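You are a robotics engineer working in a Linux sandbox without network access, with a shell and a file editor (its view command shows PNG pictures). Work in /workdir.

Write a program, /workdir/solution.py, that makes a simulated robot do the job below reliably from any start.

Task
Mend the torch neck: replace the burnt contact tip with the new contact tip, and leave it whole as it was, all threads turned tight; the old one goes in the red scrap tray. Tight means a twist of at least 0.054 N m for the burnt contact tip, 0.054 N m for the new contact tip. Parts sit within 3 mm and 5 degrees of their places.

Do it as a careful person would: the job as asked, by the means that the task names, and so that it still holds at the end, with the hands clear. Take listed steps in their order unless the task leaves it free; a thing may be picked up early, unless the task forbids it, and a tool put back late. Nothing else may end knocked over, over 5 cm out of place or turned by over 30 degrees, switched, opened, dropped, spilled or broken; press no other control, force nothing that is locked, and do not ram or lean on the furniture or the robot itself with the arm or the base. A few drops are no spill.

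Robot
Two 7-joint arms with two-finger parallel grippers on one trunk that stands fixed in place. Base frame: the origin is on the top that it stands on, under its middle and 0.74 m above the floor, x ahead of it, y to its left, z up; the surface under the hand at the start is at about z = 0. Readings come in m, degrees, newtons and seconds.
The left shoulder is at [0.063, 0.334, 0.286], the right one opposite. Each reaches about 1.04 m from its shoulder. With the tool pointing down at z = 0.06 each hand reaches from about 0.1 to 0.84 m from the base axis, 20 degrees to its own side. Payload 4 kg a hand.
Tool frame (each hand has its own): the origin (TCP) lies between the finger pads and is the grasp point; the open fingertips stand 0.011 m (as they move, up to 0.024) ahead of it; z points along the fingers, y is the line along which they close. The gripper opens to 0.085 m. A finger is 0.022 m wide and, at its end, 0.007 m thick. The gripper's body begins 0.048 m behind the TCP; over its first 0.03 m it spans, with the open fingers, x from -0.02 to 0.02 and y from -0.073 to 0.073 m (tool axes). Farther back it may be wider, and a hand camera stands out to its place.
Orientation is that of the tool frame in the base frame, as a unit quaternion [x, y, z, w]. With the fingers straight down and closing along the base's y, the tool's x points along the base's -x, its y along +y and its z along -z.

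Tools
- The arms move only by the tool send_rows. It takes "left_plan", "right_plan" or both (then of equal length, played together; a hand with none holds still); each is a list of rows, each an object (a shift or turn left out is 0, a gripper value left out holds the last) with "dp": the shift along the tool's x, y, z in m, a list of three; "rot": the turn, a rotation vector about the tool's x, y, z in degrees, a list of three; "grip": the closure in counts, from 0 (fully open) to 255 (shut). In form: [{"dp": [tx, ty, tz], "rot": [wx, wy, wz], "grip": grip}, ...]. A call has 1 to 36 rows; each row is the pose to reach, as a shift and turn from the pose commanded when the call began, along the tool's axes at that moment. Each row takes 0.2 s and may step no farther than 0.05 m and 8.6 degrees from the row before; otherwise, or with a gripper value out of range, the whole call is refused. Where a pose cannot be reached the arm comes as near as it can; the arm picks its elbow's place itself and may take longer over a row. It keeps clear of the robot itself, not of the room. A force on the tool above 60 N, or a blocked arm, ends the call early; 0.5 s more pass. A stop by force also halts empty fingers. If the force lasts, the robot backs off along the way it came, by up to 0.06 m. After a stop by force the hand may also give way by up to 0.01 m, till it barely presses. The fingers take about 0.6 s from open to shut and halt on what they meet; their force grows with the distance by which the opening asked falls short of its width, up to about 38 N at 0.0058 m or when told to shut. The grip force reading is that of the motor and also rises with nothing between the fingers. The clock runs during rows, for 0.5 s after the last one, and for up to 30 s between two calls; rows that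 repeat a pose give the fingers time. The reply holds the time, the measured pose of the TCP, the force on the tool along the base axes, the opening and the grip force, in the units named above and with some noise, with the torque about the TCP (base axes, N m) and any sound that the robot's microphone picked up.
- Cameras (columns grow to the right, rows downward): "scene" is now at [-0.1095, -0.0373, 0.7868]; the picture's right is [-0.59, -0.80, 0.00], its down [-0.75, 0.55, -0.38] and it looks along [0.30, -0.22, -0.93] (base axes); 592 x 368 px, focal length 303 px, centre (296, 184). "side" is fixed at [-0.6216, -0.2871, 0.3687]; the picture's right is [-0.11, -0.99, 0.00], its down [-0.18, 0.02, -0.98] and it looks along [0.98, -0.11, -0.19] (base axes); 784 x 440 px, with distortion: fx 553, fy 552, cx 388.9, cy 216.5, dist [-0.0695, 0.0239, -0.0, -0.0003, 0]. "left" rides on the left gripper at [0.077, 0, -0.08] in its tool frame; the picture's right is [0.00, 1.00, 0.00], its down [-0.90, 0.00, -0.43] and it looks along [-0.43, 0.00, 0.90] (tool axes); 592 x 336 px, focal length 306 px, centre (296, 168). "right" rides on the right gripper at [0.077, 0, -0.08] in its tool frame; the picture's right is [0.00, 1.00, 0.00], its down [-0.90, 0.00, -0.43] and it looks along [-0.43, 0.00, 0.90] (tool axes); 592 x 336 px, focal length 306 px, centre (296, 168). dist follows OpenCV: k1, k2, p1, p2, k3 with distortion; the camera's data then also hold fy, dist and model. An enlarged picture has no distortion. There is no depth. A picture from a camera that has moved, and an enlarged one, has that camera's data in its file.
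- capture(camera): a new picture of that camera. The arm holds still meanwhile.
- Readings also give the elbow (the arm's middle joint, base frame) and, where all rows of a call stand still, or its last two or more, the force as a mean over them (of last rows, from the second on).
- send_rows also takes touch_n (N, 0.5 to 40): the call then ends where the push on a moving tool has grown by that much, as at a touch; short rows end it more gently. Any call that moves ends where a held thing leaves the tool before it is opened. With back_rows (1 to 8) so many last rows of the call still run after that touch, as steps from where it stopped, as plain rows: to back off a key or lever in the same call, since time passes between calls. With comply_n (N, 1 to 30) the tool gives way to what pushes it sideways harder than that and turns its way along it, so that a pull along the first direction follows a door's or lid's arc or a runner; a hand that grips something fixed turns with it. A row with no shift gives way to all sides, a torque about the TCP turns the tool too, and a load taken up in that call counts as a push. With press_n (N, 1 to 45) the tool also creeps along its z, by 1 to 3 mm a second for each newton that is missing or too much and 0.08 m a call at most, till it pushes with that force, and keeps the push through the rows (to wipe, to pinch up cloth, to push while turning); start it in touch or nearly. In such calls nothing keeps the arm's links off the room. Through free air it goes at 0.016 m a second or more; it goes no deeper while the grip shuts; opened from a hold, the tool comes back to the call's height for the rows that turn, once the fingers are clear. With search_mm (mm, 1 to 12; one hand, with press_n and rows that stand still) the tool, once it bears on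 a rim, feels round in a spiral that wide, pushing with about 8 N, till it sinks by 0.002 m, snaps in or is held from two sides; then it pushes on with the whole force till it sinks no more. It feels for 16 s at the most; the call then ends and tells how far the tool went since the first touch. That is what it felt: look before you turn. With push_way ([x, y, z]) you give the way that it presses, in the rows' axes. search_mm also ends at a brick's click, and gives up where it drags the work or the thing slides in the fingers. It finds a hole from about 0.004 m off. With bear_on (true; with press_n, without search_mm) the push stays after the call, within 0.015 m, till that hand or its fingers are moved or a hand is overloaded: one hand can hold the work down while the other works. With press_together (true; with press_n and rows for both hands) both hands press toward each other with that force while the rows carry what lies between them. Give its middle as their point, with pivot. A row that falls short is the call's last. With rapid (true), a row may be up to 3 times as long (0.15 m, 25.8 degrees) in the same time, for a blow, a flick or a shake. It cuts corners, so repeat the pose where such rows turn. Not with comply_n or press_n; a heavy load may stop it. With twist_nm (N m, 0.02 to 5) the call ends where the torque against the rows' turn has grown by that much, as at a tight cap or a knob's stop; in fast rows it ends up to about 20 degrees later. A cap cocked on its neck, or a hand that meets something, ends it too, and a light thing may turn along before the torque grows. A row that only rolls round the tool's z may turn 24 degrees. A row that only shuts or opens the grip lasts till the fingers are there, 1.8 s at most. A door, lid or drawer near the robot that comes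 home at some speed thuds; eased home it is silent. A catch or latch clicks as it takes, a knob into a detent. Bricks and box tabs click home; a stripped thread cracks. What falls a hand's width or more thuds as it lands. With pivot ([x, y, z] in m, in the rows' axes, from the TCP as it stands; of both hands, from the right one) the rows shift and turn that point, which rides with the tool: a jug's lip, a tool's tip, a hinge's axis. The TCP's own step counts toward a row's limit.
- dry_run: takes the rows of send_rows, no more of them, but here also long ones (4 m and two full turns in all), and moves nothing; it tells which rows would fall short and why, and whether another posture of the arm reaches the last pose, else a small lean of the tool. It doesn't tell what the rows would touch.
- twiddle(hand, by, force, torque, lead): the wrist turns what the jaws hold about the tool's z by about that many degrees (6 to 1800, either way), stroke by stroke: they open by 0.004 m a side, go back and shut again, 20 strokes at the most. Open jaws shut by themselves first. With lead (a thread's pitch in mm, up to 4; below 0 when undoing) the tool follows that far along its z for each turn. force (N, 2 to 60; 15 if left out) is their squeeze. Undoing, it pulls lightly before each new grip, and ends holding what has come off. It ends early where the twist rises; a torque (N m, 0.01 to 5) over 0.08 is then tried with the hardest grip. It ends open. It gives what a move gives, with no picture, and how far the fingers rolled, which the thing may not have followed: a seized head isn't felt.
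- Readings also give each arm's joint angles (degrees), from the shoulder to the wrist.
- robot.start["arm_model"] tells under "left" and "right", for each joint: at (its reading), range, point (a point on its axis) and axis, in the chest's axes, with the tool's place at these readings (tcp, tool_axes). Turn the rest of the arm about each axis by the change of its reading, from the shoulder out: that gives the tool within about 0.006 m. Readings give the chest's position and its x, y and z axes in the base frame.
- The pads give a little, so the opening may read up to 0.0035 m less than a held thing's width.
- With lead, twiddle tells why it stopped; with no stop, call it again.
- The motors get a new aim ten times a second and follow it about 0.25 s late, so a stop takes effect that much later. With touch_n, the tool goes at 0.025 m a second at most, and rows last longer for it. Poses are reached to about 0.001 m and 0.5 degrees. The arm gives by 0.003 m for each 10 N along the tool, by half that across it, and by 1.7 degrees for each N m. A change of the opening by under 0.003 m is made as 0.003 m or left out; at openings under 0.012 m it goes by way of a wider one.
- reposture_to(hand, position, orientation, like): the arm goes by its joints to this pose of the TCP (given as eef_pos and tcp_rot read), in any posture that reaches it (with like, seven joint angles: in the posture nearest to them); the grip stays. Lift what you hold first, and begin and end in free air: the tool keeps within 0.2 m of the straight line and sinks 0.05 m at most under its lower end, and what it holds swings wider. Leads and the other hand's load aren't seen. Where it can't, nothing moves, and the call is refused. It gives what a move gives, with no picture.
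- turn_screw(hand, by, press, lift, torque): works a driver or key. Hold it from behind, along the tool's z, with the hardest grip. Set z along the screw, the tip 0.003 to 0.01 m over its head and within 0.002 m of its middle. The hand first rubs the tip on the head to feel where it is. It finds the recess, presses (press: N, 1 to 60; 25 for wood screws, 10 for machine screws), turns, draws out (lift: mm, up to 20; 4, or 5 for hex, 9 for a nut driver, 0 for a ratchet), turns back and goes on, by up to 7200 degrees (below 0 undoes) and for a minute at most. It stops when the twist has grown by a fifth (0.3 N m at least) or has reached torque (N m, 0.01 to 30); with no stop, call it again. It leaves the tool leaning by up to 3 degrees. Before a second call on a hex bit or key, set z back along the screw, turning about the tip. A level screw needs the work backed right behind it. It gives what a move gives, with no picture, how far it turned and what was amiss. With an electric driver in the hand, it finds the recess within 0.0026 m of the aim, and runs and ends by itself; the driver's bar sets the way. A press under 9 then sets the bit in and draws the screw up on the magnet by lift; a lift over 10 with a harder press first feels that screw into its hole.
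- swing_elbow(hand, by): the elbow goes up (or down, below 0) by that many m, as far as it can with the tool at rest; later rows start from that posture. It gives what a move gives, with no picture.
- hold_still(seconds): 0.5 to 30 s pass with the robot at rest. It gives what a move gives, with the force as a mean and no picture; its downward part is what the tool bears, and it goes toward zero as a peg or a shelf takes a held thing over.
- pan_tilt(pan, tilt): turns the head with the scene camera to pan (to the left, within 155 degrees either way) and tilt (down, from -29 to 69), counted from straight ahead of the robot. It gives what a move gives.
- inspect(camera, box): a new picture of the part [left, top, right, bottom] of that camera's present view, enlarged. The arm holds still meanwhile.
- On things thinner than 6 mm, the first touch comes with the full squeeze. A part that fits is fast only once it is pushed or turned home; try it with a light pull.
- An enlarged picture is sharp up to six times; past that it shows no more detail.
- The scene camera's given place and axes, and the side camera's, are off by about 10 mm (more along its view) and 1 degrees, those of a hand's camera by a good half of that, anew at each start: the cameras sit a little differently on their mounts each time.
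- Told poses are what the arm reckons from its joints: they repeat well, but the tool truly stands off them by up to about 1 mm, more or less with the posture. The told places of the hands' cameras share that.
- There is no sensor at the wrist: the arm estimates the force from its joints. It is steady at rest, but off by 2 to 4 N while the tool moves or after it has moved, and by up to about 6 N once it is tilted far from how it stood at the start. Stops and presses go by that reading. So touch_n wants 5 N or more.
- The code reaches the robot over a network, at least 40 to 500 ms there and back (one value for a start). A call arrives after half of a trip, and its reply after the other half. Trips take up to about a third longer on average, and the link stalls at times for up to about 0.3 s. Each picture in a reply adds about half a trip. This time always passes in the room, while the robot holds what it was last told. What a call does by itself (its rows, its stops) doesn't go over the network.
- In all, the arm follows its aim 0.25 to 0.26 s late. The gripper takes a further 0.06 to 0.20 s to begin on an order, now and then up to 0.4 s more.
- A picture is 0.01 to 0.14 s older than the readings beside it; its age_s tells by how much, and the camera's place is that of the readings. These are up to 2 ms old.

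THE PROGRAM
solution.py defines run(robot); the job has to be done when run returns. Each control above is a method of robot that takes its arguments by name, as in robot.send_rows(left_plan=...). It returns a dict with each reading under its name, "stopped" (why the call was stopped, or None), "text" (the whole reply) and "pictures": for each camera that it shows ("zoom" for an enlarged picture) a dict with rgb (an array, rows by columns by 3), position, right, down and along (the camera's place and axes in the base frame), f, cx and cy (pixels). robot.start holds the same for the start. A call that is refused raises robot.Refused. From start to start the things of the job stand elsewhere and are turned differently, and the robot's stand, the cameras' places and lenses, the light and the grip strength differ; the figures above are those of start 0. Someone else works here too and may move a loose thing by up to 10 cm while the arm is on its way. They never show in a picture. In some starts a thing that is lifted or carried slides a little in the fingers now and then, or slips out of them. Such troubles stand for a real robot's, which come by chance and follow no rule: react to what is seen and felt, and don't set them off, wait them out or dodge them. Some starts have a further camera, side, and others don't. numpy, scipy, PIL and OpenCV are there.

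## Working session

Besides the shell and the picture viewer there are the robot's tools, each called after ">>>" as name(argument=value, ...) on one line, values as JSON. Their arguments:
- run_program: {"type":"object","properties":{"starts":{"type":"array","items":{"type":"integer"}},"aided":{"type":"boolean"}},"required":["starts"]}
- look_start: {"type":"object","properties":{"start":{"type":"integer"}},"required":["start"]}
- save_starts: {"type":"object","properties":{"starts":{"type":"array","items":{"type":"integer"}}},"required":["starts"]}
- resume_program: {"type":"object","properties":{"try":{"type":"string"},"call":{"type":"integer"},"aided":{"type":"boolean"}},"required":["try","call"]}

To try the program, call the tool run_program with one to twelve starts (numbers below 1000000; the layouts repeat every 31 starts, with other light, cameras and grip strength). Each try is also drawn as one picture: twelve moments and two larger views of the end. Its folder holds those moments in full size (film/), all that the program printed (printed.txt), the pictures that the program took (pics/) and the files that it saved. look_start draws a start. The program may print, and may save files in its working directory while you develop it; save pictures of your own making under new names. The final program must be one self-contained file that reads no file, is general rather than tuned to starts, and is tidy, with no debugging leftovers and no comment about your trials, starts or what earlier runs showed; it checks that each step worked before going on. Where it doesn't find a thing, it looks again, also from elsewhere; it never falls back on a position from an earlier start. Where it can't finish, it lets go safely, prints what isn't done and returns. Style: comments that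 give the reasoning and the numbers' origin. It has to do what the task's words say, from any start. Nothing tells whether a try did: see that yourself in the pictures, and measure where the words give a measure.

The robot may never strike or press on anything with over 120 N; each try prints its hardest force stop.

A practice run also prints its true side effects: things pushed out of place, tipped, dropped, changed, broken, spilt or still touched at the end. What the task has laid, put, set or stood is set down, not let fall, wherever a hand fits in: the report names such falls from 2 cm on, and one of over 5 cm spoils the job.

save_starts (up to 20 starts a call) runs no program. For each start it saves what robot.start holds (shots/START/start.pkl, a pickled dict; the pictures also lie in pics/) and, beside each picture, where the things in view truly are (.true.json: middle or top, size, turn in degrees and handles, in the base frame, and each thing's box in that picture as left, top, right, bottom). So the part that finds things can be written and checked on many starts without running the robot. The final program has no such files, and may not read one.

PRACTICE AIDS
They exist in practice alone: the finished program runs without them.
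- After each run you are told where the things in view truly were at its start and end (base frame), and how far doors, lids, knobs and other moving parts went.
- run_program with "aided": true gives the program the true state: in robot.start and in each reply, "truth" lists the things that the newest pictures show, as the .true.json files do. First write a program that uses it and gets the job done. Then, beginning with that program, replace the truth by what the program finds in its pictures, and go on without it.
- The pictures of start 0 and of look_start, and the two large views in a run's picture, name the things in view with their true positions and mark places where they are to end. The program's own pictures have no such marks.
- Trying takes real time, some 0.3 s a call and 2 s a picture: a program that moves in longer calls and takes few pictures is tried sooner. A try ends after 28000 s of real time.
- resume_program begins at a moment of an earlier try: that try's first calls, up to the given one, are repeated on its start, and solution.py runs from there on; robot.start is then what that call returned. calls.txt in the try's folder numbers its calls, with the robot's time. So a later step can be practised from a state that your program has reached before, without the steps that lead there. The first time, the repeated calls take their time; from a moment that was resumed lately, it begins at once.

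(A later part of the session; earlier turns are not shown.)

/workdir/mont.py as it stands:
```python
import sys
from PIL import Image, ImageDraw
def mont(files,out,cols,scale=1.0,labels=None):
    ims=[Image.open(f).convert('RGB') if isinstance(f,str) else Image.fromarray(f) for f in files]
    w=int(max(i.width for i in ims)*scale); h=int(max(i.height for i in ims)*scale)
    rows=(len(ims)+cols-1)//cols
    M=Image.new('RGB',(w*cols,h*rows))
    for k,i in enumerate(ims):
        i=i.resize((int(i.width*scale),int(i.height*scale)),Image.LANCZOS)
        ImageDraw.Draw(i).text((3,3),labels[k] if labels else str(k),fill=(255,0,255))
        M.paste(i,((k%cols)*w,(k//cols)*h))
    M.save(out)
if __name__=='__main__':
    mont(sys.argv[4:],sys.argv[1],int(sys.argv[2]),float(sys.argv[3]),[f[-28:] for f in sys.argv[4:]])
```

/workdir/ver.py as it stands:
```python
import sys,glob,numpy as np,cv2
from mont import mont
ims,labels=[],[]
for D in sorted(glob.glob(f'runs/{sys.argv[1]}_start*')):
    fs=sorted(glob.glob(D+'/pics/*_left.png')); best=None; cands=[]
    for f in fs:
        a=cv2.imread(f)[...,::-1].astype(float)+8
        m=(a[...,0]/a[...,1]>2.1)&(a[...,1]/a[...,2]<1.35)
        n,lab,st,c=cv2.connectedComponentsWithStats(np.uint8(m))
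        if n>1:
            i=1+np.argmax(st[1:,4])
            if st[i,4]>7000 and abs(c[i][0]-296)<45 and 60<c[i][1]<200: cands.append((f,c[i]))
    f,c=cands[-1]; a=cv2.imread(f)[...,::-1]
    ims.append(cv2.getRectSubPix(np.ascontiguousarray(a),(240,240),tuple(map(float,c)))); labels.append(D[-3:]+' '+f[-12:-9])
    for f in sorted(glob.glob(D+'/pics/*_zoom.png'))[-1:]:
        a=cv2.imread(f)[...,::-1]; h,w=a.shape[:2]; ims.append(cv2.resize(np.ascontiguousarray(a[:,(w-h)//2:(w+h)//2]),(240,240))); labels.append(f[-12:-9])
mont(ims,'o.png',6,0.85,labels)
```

>>> run_program(starts=[255,256,257,258,259,260,261,262,263,264,265,266])

```text
start 255: the program ran to its end; ended at 587 s after 217 calls; force stops 0; side effects: none; picture: runs/075_start255/film.png
truly, at the start (base frame, m): new contact tip middle [0.18, -0.37, 0.008], turned -117.0 degrees; torch nozzle middle [0.025, -0.18, 0.103], turned -45.0 degrees; scrap top [0.317, -0.41, 0.004], turned -28.0 degrees; leaflet middle [0.346, -0.144, 0.133], turned -49.0 degrees; red scrap tray middle [0.317, -0.41, 0.013], turned -28.0 degrees
truly, at the end (base frame, m): new contact tip middle [0.025, -0.18, 0.119], turned -70.0 degrees; torch nozzle middle [0.025, -0.18, 0.103], turned -45.0 degrees; burnt contact tip middle [0.318, -0.391, 0.012], turned -151.0 degrees; scrap top [0.317, -0.411, 0.004], turned -28.0 degrees; leaflet middle [0.346, -0.144, 0.133], turned -49.0 degrees
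The torch neck is mended.

start 256: the program ran to its end; ended at 680 s after 269 calls; force stops 0; side effects: none; picture: runs/075_start256/film.png
truly, at the start (base frame, m): new contact tip middle [0.199, -0.363, 0.008], turned -122.0 degrees; torch nozzle middle [0.025, -0.18, 0.103], turned -45.0 degrees; scrap top [0.264, -0.477, 0.004], turned -37.0 degrees; leaflet middle [0.337, -0.083, 0.133], turned -64.0 degrees; red scrap tray middle [0.264, -0.477, 0.013], turned -37.0 degrees
truly, at the end (base frame, m): new contact tip middle [0.025, -0.18, 0.119], turned 64.0 degrees; torch nozzle middle [0.025, -0.18, 0.103], turned -36.0 degrees; burnt contact tip middle [0.264, -0.46, 0.012], turned -168.0 degrees; scrap top [0.265, -0.477, 0.004], turned -37.0 degrees; leaflet middle [0.337, -0.083, 0.133], turned -64.0 degrees; red scrap tray middle [0.265, -0.477, 0.013], turned -37.0 degrees
The torch neck is mended.

start 257: the program ran to its end; ended at 614 s after 230 calls; force stops 0; side effects: none; picture: runs/075_start257/film.png
truly, at the start (base frame, m): new contact tip middle [0.209, -0.349, 0.008], turned -127.0 degrees; torch nozzle middle [0.025, -0.18, 0.103], turned -45.0 degrees; scrap top [0.277, -0.452, 0.004], turned -65.0 degrees; leaflet middle [0.296, -0.024, 0.133], turned -35.0 degrees; red scrap tray middle [0.277, -0.452, 0.013], turned -65.0 degrees
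truly, at the end (base frame, m): new contact tip middle [0.025, -0.18, 0.119], turned 0.0 degrees; torch nozzle middle [0.025, -0.18, 0.103], turned -45.0 degrees; burnt contact tip middle [0.265, -0.436, 0.012], turned 41.0 degrees; scrap top [0.277, -0.452, 0.004], turned -65.0 degrees; leaflet middle [0.296, -0.024, 0.133], turned -35.0 degrees; red scrap tray middle [0.277, -0.452, 0.013], turned -65.0 degrees
The torch neck is mended.

start 258: the program ran to its end; ended at 604 s after 216 calls; force stops 0; side effects: none; picture: runs/075_start258/film.png
truly, at the start (base frame, m): new contact tip middle [0.198, 0.055, 0.008], turned 43.0 degrees; torch nozzle middle [0.16, -0.105, 0.103], turned 90.0 degrees; scrap top [0.158, 0.216, 0.004], turned 85.0 degrees; red scrap tray middle [0.158, 0.216, 0.013], turned 85.0 degrees
truly, at the end (base frame, m): new contact tip middle [0.16, -0.105, 0.119], turned -7.0 degrees; torch nozzle middle [0.16, -0.105, 0.103], turned 90.0 degrees; burnt contact tip middle [0.161, 0.229, 0.012], turned 179.0 degrees; scrap top [0.158, 0.216, 0.004], turned 85.0 degrees; clamp bar middle [0.09, -0.56, 0.007], turned 88.0 degrees; star knob middle [0.09, -0.485, 0.016], turned 90.0 degrees; leaflet middle [-0.239, -0.855, 0.133], turned 90.0 degrees; red scrap tray middle [0.158, 0.216, 0.013], turned 85.0 degrees
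Setback: the scrap tray isn't where it was
The torch neck is mended.

start 259: the program ran to its end; ended at 438 s after 180 calls; force stops 0; side effects: none; picture: runs/075_start259/film.png
truly, at the start (base frame, m): new contact tip middle [0.179, -0.048, 0.008], turned -154.0 degrees; torch nozzle middle [0.11, -0.155, 0.103], turned 90.0 degrees; scrap top [0.177, 0.196, 0.004], turned 81.0 degrees
truly, at the end (base frame, m): new contact tip middle [0.11, -0.155, 0.119], turned 14.0 degrees; torch nozzle middle [0.11, -0.155, 0.103], turned 85.0 degrees; scrap top [0.177, 0.196, 0.004], turned 81.0 degrees; clamp bar middle [0.04, -0.61, 0.007], turned 88.0 degrees; star knob middle [0.04, -0.535, 0.016], turned 90.0 degrees; leaflet middle [-0.185, -0.105, 0.133], turned 98.0 degrees; red scrap tray middle [0.177, 0.196, 0.013], turned 81.0 degrees
The torch neck is mended.

start 260: the program ran to its end; ended at 548 s after 216 calls; force stops 0; side effects: none; picture: runs/075_start260/film.png
truly, at the start (base frame, m): new contact tip middle [0.122, -0.023, 0.009], turned 145.0 degrees; torch nozzle middle [0.11, -0.155, 0.103], turned 90.0 degrees; scrap top [0.105, 0.153, 0.004], turned 111.0 degrees
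truly, at the end (base frame, m): new contact tip middle [0.11, -0.155, 0.119], turned 31.0 degrees; torch nozzle middle [0.11, -0.155, 0.103], turned 91.0 degrees; burnt contact tip middle [0.111, 0.14, 0.012], turned -156.0 degrees; scrap top [0.104, 0.153, 0.004], turned 111.0 degrees; clamp bar middle [0.04, -0.61, 0.007], turned 88.0 degrees; star knob middle [0.04, -0.535, 0.016], turned 90.0 degrees; red scrap tray middle [0.104, 0.153, 0.013], turned 111.0 degrees
The torch neck is mended.

start 261: the program ran to its end; ended at 553 s after 222 calls; force stops 0; side effects: none; picture: runs/075_start261/film.png
truly, at the start (base frame, m): new contact tip middle [0.02, -0.085, 0.008], turned 150.0 degrees; torch nozzle middle [0.025, -0.18, 0.103], turned -45.0 degrees; scrap top [0.2, -0.368, 0.004], turned -55.0 degrees; leaflet middle [0.367, -0.168, 0.133], turned -60.0 degrees; red scrap tray middle [0.2, -0.368, 0.013], turned -55.0 degrees
truly, at the end (base frame, m): gas diffuser middle [0.025, -0.18, 0.091], turned -45.0 degrees; new contact tip middle [0.025, -0.18, 0.119], turned -27.0 degrees; torch nozzle middle [0.025, -0.18, 0.103], turned -45.0 degrees; red scrap tray middle [0.2, -0.368, 0.013], turned -55.0 degrees; leaflet middle [0.367, -0.168, 0.133], turned -60.0 degrees
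The torch neck is mended.

start 262: the program ran to its end; ended at 629 s after 243 calls; force stops 0; side effects: none; picture: runs/075_start262/film.png
truly, at the start (base frame, m): new contact tip middle [0.052, -0.108, 0.008], turned -165.0 degrees; torch nozzle middle [0.025, -0.18, 0.103], turned -45.0 degrees; scrap top [0.181, -0.388, 0.004], turned -54.0 degrees; leaflet middle [0.278, -0.175, 0.133], turned -43.0 degrees; red scrap tray middle [0.181, -0.388, 0.013], turned -54.0 degrees
truly, at the end (base frame, m): new contact tip middle [0.025, -0.18, 0.119], turned 138.0 degrees; torch nozzle middle [0.025, -0.18, 0.103], turned -44.0 degrees; leaflet middle [0.278, -0.175, 0.133], turned -43.0 degrees; red scrap tray middle [0.181, -0.389, 0.013], turned -54.0 degrees
Setback: the scrap tray isn't where it was
The torch neck is mended.

start 263: the program ran to its end; ended at 606 s after 221 calls; force stops 0; side effects: none; picture: runs/075_start263/film.png
truly, at the start (base frame, m): new contact tip middle [0.063, -0.107, 0.008], turned -127.0 degrees; torch nozzle middle [0.025, -0.18, 0.103], turned -45.0 degrees; scrap top [0.241, -0.402, 0.004], turned -67.0 degrees; leaflet middle [0.287, -0.179, 0.133], turned -46.0 degrees; red scrap tray middle [0.241, -0.402, 0.013], turned -67.0 degrees
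truly, at the end (base frame, m): new contact tip middle [0.025, -0.18, 0.119], turned -67.0 degrees; torch nozzle middle [0.025, -0.18, 0.103], turned -44.0 degrees; scrap top [0.241, -0.402, 0.004], turned -67.0 degrees; leaflet middle [0.287, -0.179, 0.133], turned -46.0 degrees; red scrap tray middle [0.241, -0.402, 0.013], turned -67.0 degrees
The torch neck is mended.

start 264: the program ran to its end; ended at 651 s after 229 calls; force stops 0; side effects: none; picture: runs/075_start264/film.png
truly, at the start (base frame, m): new contact tip middle [0.064, -0.204, 0.018], turned 17.0 degrees; torch nozzle middle [0.025, -0.18, 0.103], turned -45.0 degrees; burnt contact tip middle [0.025, -0.18, 0.119], turned -45.0 degrees; scrap top [0.172, -0.429, 0.004], turned -54.0 degrees; leaflet middle [0.35, -0.121, 0.133], turned -59.0 degrees; red scrap tray middle [0.172, -0.429, 0.013], turned -54.0 degrees
truly, at the end (base frame, m): gas diffuser middle [0.025, -0.18, 0.091], turned -45.0 degrees; new contact tip middle [0.025, -0.18, 0.119], turned -9.0 degrees; torch nozzle middle [0.025, -0.18, 0.103], turned -49.0 degrees; burnt contact tip middle [0.202, -0.436, 0.012], turned -145.0 degrees; scrap top [0.172, -0.431, 0.004], turned -54.0 degrees; leaflet middle [0.35, -0.121, 0.133], turned -59.0 degrees; red scrap tray middle [0.172, -0.431, 0.013], turned -54.0 degrees
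The torch neck is mended.

start 265: the program ran to its end; ended at 555 s after 223 calls; force stops 0; side effects: none; picture: runs/075_start265/film.png
truly, at the start (base frame, m): new contact tip middle [0.022, -0.088, 0.008], turned -34.0 degrees; torch nozzle middle [0.025, -0.18, 0.103], turned -45.0 degrees; scrap top [0.267, -0.413, 0.004], turned -35.0 degrees; leaflet middle [0.298, -0.111, 0.133], turned -42.0 degrees; red scrap tray middle [0.267, -0.413, 0.013], turned -35.0 degrees
truly, at the end (base frame, m): gas diffuser middle [0.025, -0.18, 0.091], turned -45.0 degrees; new contact tip middle [0.025, -0.18, 0.119], turned -79.0 degrees; torch nozzle middle [0.025, -0.18, 0.103], turned -37.0 degrees; scrap top [0.267, -0.414, 0.004], turned -35.0 degrees; leaflet middle [0.298, -0.111, 0.133], turned -42.0 degrees; red scrap tray middle [0.267, -0.414, 0.013], turned -35.0 degrees
The torch neck is mended.

start 266: the program ran to its end; ended at 516 s after 209 calls; force stops 0; side effects: none; picture: runs/075_start266/film.png
truly, at the start (base frame, m): new contact tip middle [0.084, 0.073, 0.008], turned -78.0 degrees; torch nozzle middle [0.11, -0.155, 0.103], turned 90.0 degrees; scrap top [0.014, 0.203, 0.004], turned 80.0 degrees
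truly, at the end (base frame, m): new contact tip middle [0.11, -0.155, 0.119], turned 44.0 degrees; torch nozzle middle [0.11, -0.155, 0.103], turned 86.0 degrees; scrap top [0.014, 0.203, 0.004], turned 80.0 degrees; clamp bar middle [0.04, -0.61, 0.007], turned 88.0 degrees; star knob middle [0.04, -0.535, 0.016], turned 90.0 degrees; leaflet middle [-0.218, 0.001, 0.133], turned 78.0 degrees
The torch neck is mended.
```

```bash
cd /workdir && cp solution.py final_075.py && python3 ver.py 075 && wc -l solution.py && ls | head -80
```

```text
2172 solution.py
cal.pkl
crop.py
dev.py
ds.py
e1.py
e10.py
e11.py
e12.py
e13.py
e14.py
e15.py
e16.py
e2.py
e3.py
e4.py
e5.py
e6.py
e7.py
e8.py
e9.py
ed.py
exp.py
f0.txt
f1.txt
fake.py
final.py
final_052.py
final_075.py
held.pkl
hooks.py
last.py
leaf.pkl
lib0.py
loc.pkl
log.txt
mc_noz.pkl
mc_tip.pkl
mk.sh
mont.py
o.png
pics
rec.pkl
runs
rv.py
shots
solution.py
src
src_bak31
src_bak42
src_bak47
src_bak48
src_bak63
src_bak72
src_drag
src_v1
stand.pkl
start0
t.py
t10.py
t11.py
t12.py
t13.py
t2.py
t20.py
t21.py
t22.py
t23.py
t24.py
t25.py
t3.py
t30.py
t31.py
t32.py
t33.py
t34.py
t35.py
t36.py
t37.py
t38.py
```

View /workdir/o.png

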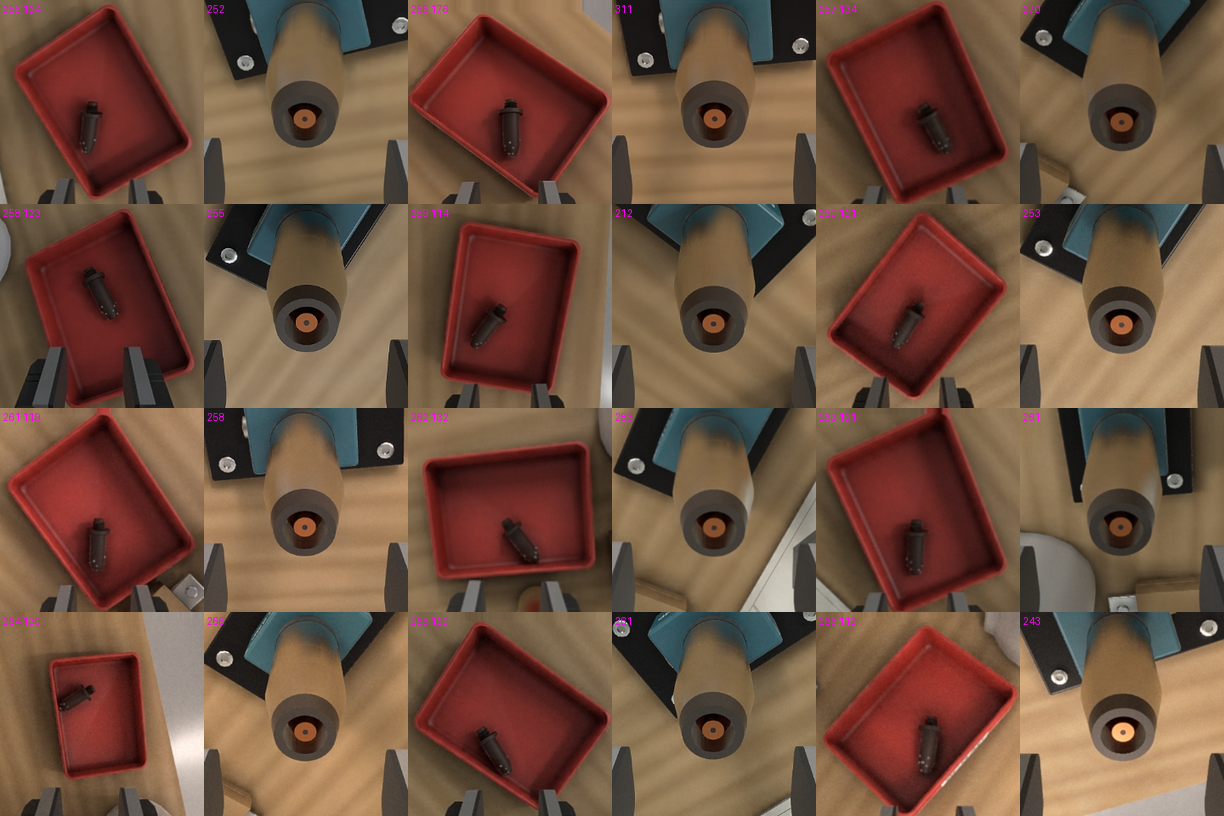

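```bash
cd /workdir && cat ver.py && ls runs | tail -5 && ls runs/$(ls runs | tail -1)
```

```text
import sys,glob,numpy as np,cv2
from mont import mont
ims,labels=[],[]
for D in sorted(glob.glob(f'runs/{sys.argv[1]}_start*')):
    fs=sorted(glob.glob(D+'/pics/*_left.png')); best=None; cands=[]
    for f in fs:
        a=cv2.imread(f)[...,::-1].astype(float)+8
        m=(a[...,0]/a[...,1]>2.1)&(a[...,1]/a[...,2]<1.35)
        n,lab,st,c=cv2.connectedComponentsWithStats(np.uint8(m))
        if n>1:
            i=1+np.argmax(st[1:,4])
            if st[i,4]>7000 and abs(c[i][0]-296)<45 and 60<c[i][1]<200: cands.append((f,c[i]))
    f,c=cands[-1]; a=cv2.imread(f)[...,::-1]
    ims.append(cv2.getRectSubPix(np.ascontiguousarray(a),(240,240),tuple(map(float,c)))); labels.append(D[-3:]+' '+f[-12:-9])
    for f in sorted(glob.glob(D+'/pics/*_zoom.png'))[-1:]:
        a=cv2.imread(f)[...,::-1]; h,w=a.shape[:2]; ims.append(cv2.resize(np.ascontiguousarray(a[:,(w-h)//2:(w+h)//2]),(240,240))); labels.append(f[-12:-9])
mont(ims,'o.png',6,0.85,labels)
075_start262
075_start263
075_start264
075_start265
075_start266
calls.txt
film
film.png
pics
printed.txt
solution.py
```

>>> run_program(starts=[267,268,269,270,271,272,273,274,275,276])

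```text
start 267: the program ran to its end; ended at 592 s after 220 calls; force stops 0; side effects: none; picture: runs/076_start267/film.png
truly, at the start (base frame, m): new contact tip middle [0.179, -0.357, 0.008], turned -125.0 degrees; torch nozzle middle [0.025, -0.18, 0.103], turned -45.0 degrees; scrap top [0.291, -0.457, 0.004], turned -19.0 degrees; leaflet middle [0.361, -0.147, 0.133], turned -61.0 degrees; red scrap tray middle [0.291, -0.457, 0.013], turned -19.0 degrees
truly, at the end (base frame, m): gas diffuser middle [0.025, -0.18, 0.091], turned -45.0 degrees; new contact tip middle [0.025, -0.18, 0.119], turned 30.0 degrees; torch nozzle middle [0.025, -0.18, 0.103], turned -45.0 degrees; burnt contact tip middle [0.291, -0.438, 0.012], turned -170.0 degrees; scrap top [0.291, -0.457, 0.004], turned -19.0 degrees; leaflet middle [0.361, -0.147, 0.133], turned -61.0 degrees; red scrap tray middle [0.291, -0.457, 0.013], turned -19.0 degrees
The torch neck is mended.

start 268: the program ran to its end; ended at 576 s after 221 calls; force stops 0; side effects: none; picture: runs/076_start268/film.png
truly, at the start (base frame, m): new contact tip middle [0.059, -0.223, 0.017], turned -58.0 degrees; torch nozzle middle [0.025, -0.18, 0.103], turned -45.0 degrees; scrap top [0.227, -0.389, 0.004], turned -64.0 degrees; leaflet middle [0.386, -0.068, 0.133], turned -24.0 degrees; red scrap tray middle [0.227, -0.389, 0.013], turned -64.0 degrees
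truly, at the end (base frame, m): gas diffuser middle [0.025, -0.18, 0.091], turned -45.0 degrees; new contact tip middle [0.025, -0.18, 0.119], turned 12.0 degrees; torch nozzle middle [0.025, -0.18, 0.103], turned -45.0 degrees; scrap top [0.227, -0.39, 0.004], turned -64.0 degrees; red scrap tray middle [0.227, -0.39, 0.013], turned -64.0 degrees; leaflet middle [0.386, -0.068, 0.133], turned -24.0 degrees
The torch neck is mended.

start 269: the program ran to its end; ended at 590 s after 235 calls; force stops 0; side effects: none; picture: runs/076_start269/film.png
truly, at the start (base frame, m): new contact tip middle [0.099, -0.264, 0.008], turned -120.0 degrees; torch nozzle middle [0.025, -0.18, 0.103], turned -45.0 degrees; scrap top [0.256, -0.426, 0.004], turned -35.0 degrees; leaflet middle [0.419, -0.147, 0.133], turned -64.0 degrees; red scrap tray middle [0.256, -0.426, 0.013], turned -35.0 degrees
truly, at the end (base frame, m): gas diffuser middle [0.025, -0.18, 0.091], turned -45.0 degrees; new contact tip middle [0.025, -0.18, 0.119], turned 12.0 degrees; torch nozzle middle [0.025, -0.18, 0.103], turned -52.0 degrees; scrap top [0.256, -0.428, 0.004], turned -35.0 degrees; red scrap tray middle [0.256, -0.428, 0.013], turned -35.0 degrees; leaflet middle [0.419, -0.147, 0.133], turned -64.0 degrees
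The torch neck is mended.

start 270: the program ran to its end; ended at 597 s after 223 calls; force stops 0; side effects: none; picture: runs/076_start270/film.png
truly, at the start (base frame, m): new contact tip middle [0.087, -0.097, 0.008], turned -11.0 degrees; torch nozzle middle [0.11, -0.205, 0.103], turned 90.0 degrees; scrap top [0.089, 0.133, 0.004], turned 56.0 degrees
truly, at the end (base frame, m): new contact tip middle [0.11, -0.205, 0.119], turned -56.0 degrees; torch nozzle middle [0.11, -0.205, 0.103], turned 90.0 degrees; burnt contact tip middle [0.083, 0.108, 0.012], turned 177.0 degrees; scrap top [0.089, 0.133, 0.004], turned 56.0 degrees; clamp bar middle [0.04, -0.66, 0.007], turned 88.0 degrees; star knob middle [0.04, -0.585, 0.016], turned 90.0 degrees; red scrap tray middle [0.089, 0.133, 0.013], turned 56.0 degrees; leaflet middle [-0.225, 0.027, 0.133], turned 76.0 degrees
The torch neck is mended.

start 271: the program ran to its end; ended at 590 s after 240 calls; force stops 0; side effects: none; picture: runs/076_start271/film.png
truly, at the start (base frame, m): new contact tip middle [0.031, -0.105, 0.011], turned 3.0 degrees; torch nozzle middle [0.025, -0.18, 0.103], turned -45.0 degrees; scrap top [0.28, -0.445, 0.004], turned -24.0 degrees; leaflet middle [0.275, -0.028, 0.133], turned -48.0 degrees; red scrap tray middle [0.28, -0.445, 0.013], turned -24.0 degrees
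truly, at the end (base frame, m): gas diffuser middle [0.025, -0.18, 0.091], turned -45.0 degrees; new contact tip middle [0.025, -0.18, 0.119], turned -11.0 degrees; torch nozzle middle [0.025, -0.18, 0.103], turned -45.0 degrees; burnt contact tip middle [0.281, -0.427, 0.012], turned -170.0 degrees; leaflet middle [0.275, -0.028, 0.133], turned -48.0 degrees; red scrap tray middle [0.28, -0.445, 0.013], turned -24.0 degrees
The torch neck is mended.

start 272: the program ran to its end; ended at 501 s after 214 calls; force stops 0; side effects: none; picture: runs/076_start272/film.png
truly, at the start (base frame, m): new contact tip middle [0.097, -0.1, 0.018], turned -157.0 degrees; torch nozzle middle [0.11, -0.055, 0.103], turned 90.0 degrees; scrap top [0.194, 0.092, 0.004], turned 85.0 degrees
truly, at the end (base frame, m): new contact tip middle [0.11, -0.055, 0.119], turned 126.0 degrees; torch nozzle middle [0.11, -0.055, 0.103], turned 86.0 degrees; burnt contact tip middle [0.173, 0.084, 0.012], turned -16.0 degrees; scrap top [0.194, 0.092, 0.004], turned 85.0 degrees; red scrap tray middle [0.194, 0.092, 0.013], turned 85.0 degrees; clamp bar middle [0.04, -0.51, 0.007], turned 88.0 degrees; leaflet middle [-0.218, 0.035, 0.133], turned 84.0 degrees; star knob middle [0.04, -0.435, 0.016], turned 90.0 degrees; leaflet middle [-0.289, -0.805, 0.133], turned 90.0 degrees; long square tube middle [0.05, -1.01, 0.015], turned 178.0 degrees
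The torch neck is mended.

start 273: the program ran to its end; ended at 552 s after 219 calls; force stops 0; side effects: none; picture: runs/076_start273/film.png
truly, at the start (base frame, m): new contact tip middle [0.139, -0.137, 0.018], turned -101.0 degrees; torch nozzle middle [0.11, -0.155, 0.103], turned 90.0 degrees; scrap top [0.123, 0.146, 0.004], turned 103.0 degrees
truly, at the end (base frame, m): gas diffuser middle [0.11, -0.155, 0.091], turned 90.0 degrees; new contact tip middle [0.11, -0.155, 0.119], turned 51.0 degrees; torch nozzle middle [0.11, -0.155, 0.103], turned 90.0 degrees; scrap top [0.123, 0.146, 0.004], turned 103.0 degrees; clamp bar middle [0.04, -0.61, 0.007], turned 88.0 degrees; star knob middle [0.04, -0.535, 0.016], turned 90.0 degrees; red scrap tray middle [0.123, 0.146, 0.013], turned 103.0 degrees; leaflet middle [-0.213, 0.051, 0.133], turned 80.0 degrees
The torch neck is mended.

start 274: the program ran to its end; ended at 535 s after 210 calls; force stops 0; side effects: none; picture: runs/076_start274/film.png
truly, at the start (base frame, m): new contact tip middle [0.188, -0.029, 0.008], turned 64.0 degrees; torch nozzle middle [0.11, -0.155, 0.103], turned 90.0 degrees; scrap top [0.043, 0.156, 0.004], turned 72.0 degrees
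truly, at the end (base frame, m): new contact tip middle [0.11, -0.155, 0.119], turned 11.0 degrees; torch nozzle middle [0.11, -0.155, 0.103], turned 85.0 degrees; scrap top [0.043, 0.156, 0.004], turned 72.0 degrees; clamp bar middle [0.04, -0.61, 0.007], turned 88.0 degrees; star knob middle [0.04, -0.535, 0.016], turned 90.0 degrees; red scrap tray middle [0.043, 0.156, 0.013], turned 72.0 degrees; leaflet middle [-0.22, 0.093, 0.133], turned 73.0 degrees
The torch neck is mended.

start 275: the program ran to its end; ended at 586 s after 218 calls; force stops 0; side effects: none; picture: runs/076_start275/film.png
truly, at the start (base frame, m): new contact tip middle [0.099, 0.011, 0.008], turned -18.0 degrees; torch nozzle middle [0.11, -0.105, 0.103], turned 90.0 degrees; scrap top [0.007, 0.174, 0.004], turned 90.0 degrees
truly, at the end (base frame, m): gas diffuser middle [0.11, -0.105, 0.091], turned 90.0 degrees; new contact tip middle [0.11, -0.105, 0.119], turned -26.0 degrees; torch nozzle middle [0.11, -0.105, 0.103], turned 95.0 degrees; burnt contact tip middle [0.023, 0.165, 0.012], turned 29.0 degrees; scrap top [0.007, 0.174, 0.004], turned 90.0 degrees; clamp bar middle [0.04, -0.56, 0.007], turned 88.0 degrees; leaflet middle [-0.179, 0.016, 0.133], turned 84.0 degrees; star knob middle [0.04, -0.485, 0.016], turned 90.0 degrees; red scrap tray middle [0.007, 0.174, 0.013], turned 90.0 degrees; leaflet middle [-0.289, -0.855, 0.133], turned 90.0 degrees
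The torch neck is mended.

start 276: the program ran to its end; ended at 628 s after 247 calls; force stops 0; side effects: none; picture: runs/076_start276/film.png
truly, at the start (base frame, m): new contact tip middle [0.135, -0.036, 0.011], turned 17.0 degrees; torch nozzle middle [0.11, -0.205, 0.103], turned 90.0 degrees; scrap top [0.129, 0.169, 0.004], turned 95.0 degrees
truly, at the end (base frame, m): new contact tip middle [0.11, -0.205, 0.119], turned 13.0 degrees; torch nozzle middle [0.11, -0.205, 0.103], turned 90.0 degrees; burnt contact tip middle [0.128, 0.161, 0.012], turned 175.0 degrees; scrap top [0.129, 0.169, 0.004], turned 95.0 degrees; clamp bar middle [0.04, -0.66, 0.007], turned 88.0 degrees; star knob middle [0.04, -0.585, 0.016], turned 90.0 degrees; leaflet middle [-0.185, -0.111, 0.133], turned 87.0 degrees
Setback: the new contact tip slipped out of the fingers
The torch neck is mended.
```

```bash
cd /workdir && python3 ver.py 076
```

```text
(no output)
```

View /workdir/o.png

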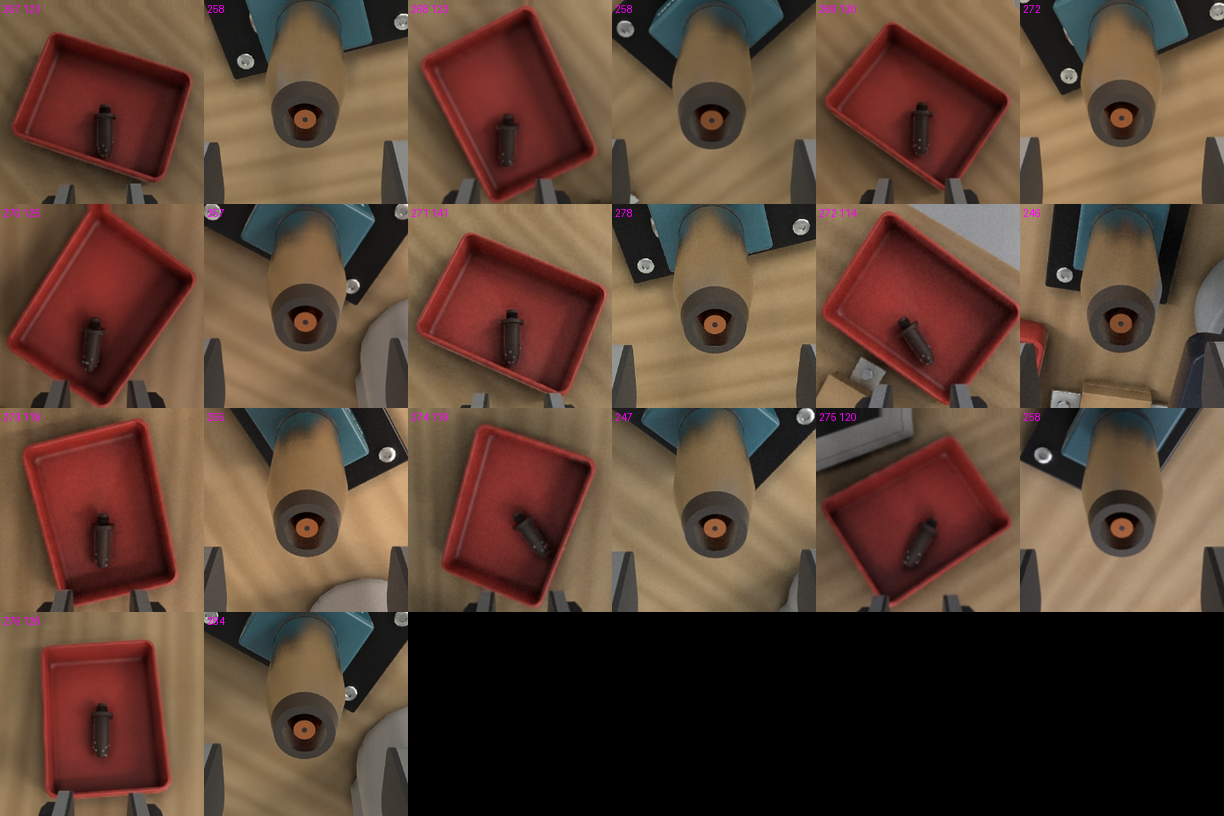

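>>> run_program(starts=[277,278,279,280,281,282,283,284,285,286])

```text
start 277: the program ran to its end; ended at 864 s after 398 calls; force stops 0; side effects: none; picture: runs/077_start277/film.png
truly, at the start (base frame, m): new contact tip middle [0.176, -0.364, 0.008], turned 50.0 degrees; torch nozzle middle [0.025, -0.18, 0.103], turned -45.0 degrees; scrap top [0.277, -0.398, 0.004], turned -58.0 degrees; leaflet middle [0.307, -0.148, 0.133], turned -47.0 degrees; red scrap tray middle [0.277, -0.398, 0.013], turned -58.0 degrees
truly, at the end (base frame, m): new contact tip middle [0.025, -0.18, 0.119], turned -168.0 degrees; torch nozzle middle [0.025, -0.18, 0.103], turned -54.0 degrees; leaflet middle [0.311, -0.147, 0.133], turned -48.0 degrees; red scrap tray middle [0.277, -0.399, 0.013], turned -58.0 degrees
Setback: the new contact tip slipped out of the fingers
Setback: the nozzle slipped out of the fingers
Setback: the nozzle slipped out of the fingers
Setback: the nozzle slipped out of the fingers
The torch neck is mended.

start 278: the program ran to its end; ended at 539 s after 232 calls; force stops 0; side effects: none; picture: runs/077_start278/film.png
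truly, at the start (base frame, m): new contact tip middle [0.019, -0.177, 0.008], turned -55.0 degrees; torch nozzle middle [0.11, -0.155, 0.103], turned 90.0 degrees; scrap top [0.135, 0.168, 0.004], turned 68.0 degrees
truly, at the end (base frame, m): new contact tip middle [0.11, -0.155, 0.119], turned -20.0 degrees; torch nozzle middle [0.11, -0.155, 0.103], turned 85.0 degrees; clamp bar middle [0.04, -0.61, 0.007], turned 88.0 degrees; star knob middle [0.04, -0.535, 0.016], turned 90.0 degrees; leaflet middle [-0.178, 0.003, 0.133], turned 86.0 degrees; red scrap tray middle [0.135, 0.168, 0.013], turned 68.0 degrees
Setback: the new contact tip slipped out of the fingers
The torch neck is mended.

start 279: the program ran to its end; ended at 728 s after 331 calls; force stops 0; side effects: none; picture: runs/077_start279/film.png
truly, at the start (base frame, m): new contact tip middle [0.113, -0.144, 0.008], turned -159.0 degrees; torch nozzle middle [0.025, -0.18, 0.103], turned -45.0 degrees; scrap top [0.205, -0.433, 0.004], turned -39.0 degrees; leaflet middle [0.355, -0.051, 0.133], turned -28.0 degrees; red scrap tray middle [0.205, -0.433, 0.013], turned -39.0 degrees
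truly, at the end (base frame, m): new contact tip middle [0.025, -0.18, 0.119], turned 15.0 degrees; torch nozzle middle [0.025, -0.18, 0.103], turned -145.0 degrees; scrap top [0.205, -0.435, 0.004], turned -39.0 degrees; leaflet middle [0.355, -0.051, 0.133], turned -28.0 degrees; red scrap tray middle [0.205, -0.435, 0.013], turned -39.0 degrees
Setback: the nozzle slipped out of the fingers
Setback: the nozzle slipped out of the fingers
The torch neck is mended.

start 280: the program ran to its end; ended at 524 s after 213 calls; force stops 0; side effects: none; picture: runs/077_start280/film.png
truly, at the start (base frame, m): new contact tip middle [0.017, -0.12, 0.008], turned -90.0 degrees; torch nozzle middle [0.11, -0.155, 0.103], turned 90.0 degrees; scrap top [0.018, 0.151, 0.004], turned 108.0 degrees
truly, at the end (base frame, m): new contact tip middle [0.11, -0.155, 0.119], turned 2.0 degrees; torch nozzle middle [0.11, -0.155, 0.103], turned 95.0 degrees; clamp bar middle [0.04, -0.61, 0.007], turned 88.0 degrees; star knob middle [0.04, -0.535, 0.016], turned 90.0 degrees; leaflet middle [-0.194, -0.117, 0.133], turned 100.0 degrees; red scrap tray middle [0.018, 0.151, 0.013], turned 108.0 degrees
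The torch neck is mended.

start 281: the program ran to its end; ended at 561 s after 227 calls; force stops 0; side effects: none; picture: runs/077_start281/film.png
truly, at the start (base frame, m): new contact tip middle [0.075, -0.241, 0.008], turned -145.0 degrees; torch nozzle middle [0.025, -0.18, 0.103], turned -45.0 degrees; scrap top [0.311, -0.32, 0.004], turned -45.0 degrees; leaflet middle [0.32, 0.0, 0.133], turned -29.0 degrees; red scrap tray middle [0.311, -0.32, 0.013], turned -45.0 degrees
truly, at the end (base frame, m): new contact tip middle [0.025, -0.18, 0.119], turned 26.0 degrees; torch nozzle middle [0.025, -0.18, 0.103], turned -54.0 degrees; burnt contact tip middle [0.286, -0.339, 0.012], turned 51.0 degrees; scrap top [0.311, -0.32, 0.004], turned -45.0 degrees; leaflet middle [0.32, 0.0, 0.133], turned -29.0 degrees; red scrap tray middle [0.311, -0.32, 0.013], turned -45.0 degrees
The torch neck is mended.

start 282: the program ran to its end; ended at 615 s after 238 calls; force stops 0; side effects: none; picture: runs/077_start282/film.png
truly, at the start (base frame, m): new contact tip middle [0.049, -0.158, 0.018], turned 143.0 degrees; torch nozzle middle [0.025, -0.18, 0.103], turned -45.0 degrees; scrap top [0.264, -0.339, 0.004], turned -43.0 degrees; leaflet middle [0.351, -0.175, 0.133], turned -42.0 degrees; red scrap tray middle [0.264, -0.339, 0.013], turned -43.0 degrees
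truly, at the end (base frame, m): new contact tip middle [0.025, -0.18, 0.119], turned 46.0 degrees; torch nozzle middle [0.025, -0.18, 0.103], turned -45.0 degrees; burnt contact tip middle [0.285, -0.314, 0.012], turned 51.0 degrees; scrap top [0.264, -0.339, 0.004], turned -43.0 degrees; leaflet middle [0.351, -0.175, 0.133], turned -42.0 degrees; red scrap tray middle [0.264, -0.339, 0.013], turned -43.0 degrees
The torch neck is mended.

start 283: the program ran to its end; ended at 548 s after 214 calls; force stops 0; side effects: none; picture: runs/077_start283/film.png
truly, at the start (base frame, m): new contact tip middle [0.189, -0.073, 0.008], turned -179.0 degrees; torch nozzle middle [0.11, -0.155, 0.103], turned 90.0 degrees; scrap top [0.047, 0.183, 0.004], turned 89.0 degrees
truly, at the end (base frame, m): new contact tip middle [0.11, -0.155, 0.119], turned -8.0 degrees; torch nozzle middle [0.11, -0.155, 0.103], turned 85.0 degrees; scrap top [0.047, 0.182, 0.004], turned 89.0 degrees; clamp bar middle [0.04, -0.61, 0.007], turned 88.0 degrees; star knob middle [0.04, -0.535, 0.016], turned 90.0 degrees; leaflet middle [-0.176, -0.068, 0.133], turned 90.0 degrees; red scrap tray middle [0.047, 0.182, 0.013], turned 89.0 degrees
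The torch neck is mended.

start 284: the program ran to its end; ended at 614 s after 225 calls; force stops 0; side effects: none; picture: runs/077_start284/film.png
truly, at the start (base frame, m): new contact tip middle [0.037, -0.08, 0.008], turned 124.0 degrees; torch nozzle middle [0.025, -0.18, 0.103], turned -45.0 degrees; scrap top [0.255, -0.395, 0.004], turned -31.0 degrees; leaflet middle [0.419, -0.125, 0.133], turned -27.0 degrees; red scrap tray middle [0.255, -0.395, 0.013], turned -31.0 degrees
truly, at the end (base frame, m): new contact tip middle [0.025, -0.18, 0.119], turned -9.0 degrees; torch nozzle middle [0.025, -0.18, 0.103], turned -45.0 degrees; burnt contact tip middle [0.253, -0.375, 0.012], turned -144.0 degrees; scrap top [0.256, -0.396, 0.004], turned -31.0 degrees; red scrap tray middle [0.256, -0.396, 0.013], turned -31.0 degrees; leaflet middle [0.419, -0.125, 0.133], turned -27.0 degrees
The torch neck is mended.

start 285: the program ran to its end; ended at 550 s after 211 calls; force stops 0; side effects: none; picture: runs/077_start285/film.png
truly, at the start (base frame, m): new contact tip middle [0.204, -0.048, 0.008], turned -88.0 degrees; torch nozzle middle [0.11, -0.155, 0.103], turned 90.0 degrees; scrap top [0.062, 0.141, 0.004], turned 96.0 degrees
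truly, at the end (base frame, m): new contact tip middle [0.11, -0.155, 0.119], turned -99.0 degrees; torch nozzle middle [0.11, -0.155, 0.103], turned 86.0 degrees; scrap top [0.062, 0.141, 0.004], turned 96.0 degrees; clamp bar middle [0.04, -0.61, 0.007], turned 88.0 degrees; star knob middle [0.04, -0.535, 0.016], turned 90.0 degrees; red scrap tray middle [0.062, 0.141, 0.013], turned 96.0 degrees
The torch neck is mended.

start 286: the program ran to its end; ended at 546 s after 226 calls; force stops 0; side effects: none; picture: runs/077_start286/film.png
truly, at the start (base frame, m): new contact tip middle [0.18, -0.37, 0.008], turned -117.0 degrees; torch nozzle middle [0.025, -0.18, 0.103], turned -45.0 degrees; scrap top [0.317, -0.41, 0.004], turned -28.0 degrees; leaflet middle [0.346, -0.144, 0.133], turned -49.0 degrees; red scrap tray middle [0.317, -0.41, 0.013], turned -28.0 degrees
truly, at the end (base frame, m): new contact tip middle [0.025, -0.18, 0.119], turned -25.0 degrees; torch nozzle middle [0.025, -0.18, 0.103], turned -45.0 degrees; burnt contact tip middle [0.314, -0.4, 0.012], turned -118.0 degrees; scrap top [0.318, -0.413, 0.004], turned -28.0 degrees; leaflet middle [0.346, -0.144, 0.133], turned -49.0 degrees
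Setback: the new tip has swung round in the fingers
The torch neck is mended.
```

```bash
cd /workdir && python3 ver.py 077; for s in 277 279; do echo "== $s"; cat runs/077_start$s/printed.txt; grep -n -i "stopped\|left\b.*tool\|thud" runs/077_start$s/calls.txt | head -20; done; head -5 runs/077_start277/calls.txt
```

```text
== 277
Setback: the new contact tip slipped out of the fingers
Setback: the nozzle slipped out of the fingers
Setback: the nozzle slipped out of the fingers
Setback: the nozzle slipped out of the fingers
The torch neck is mended.
== 279
Setback: the nozzle slipped out of the fingers
Setback: the nozzle slipped out of the fingers
The torch neck is mended.
1 9.2 s reposture_to
2 10.4 s pan_tilt
3 10.5 s capture
4 10.7 s inspect
5 12.8 s pan_tilt
```

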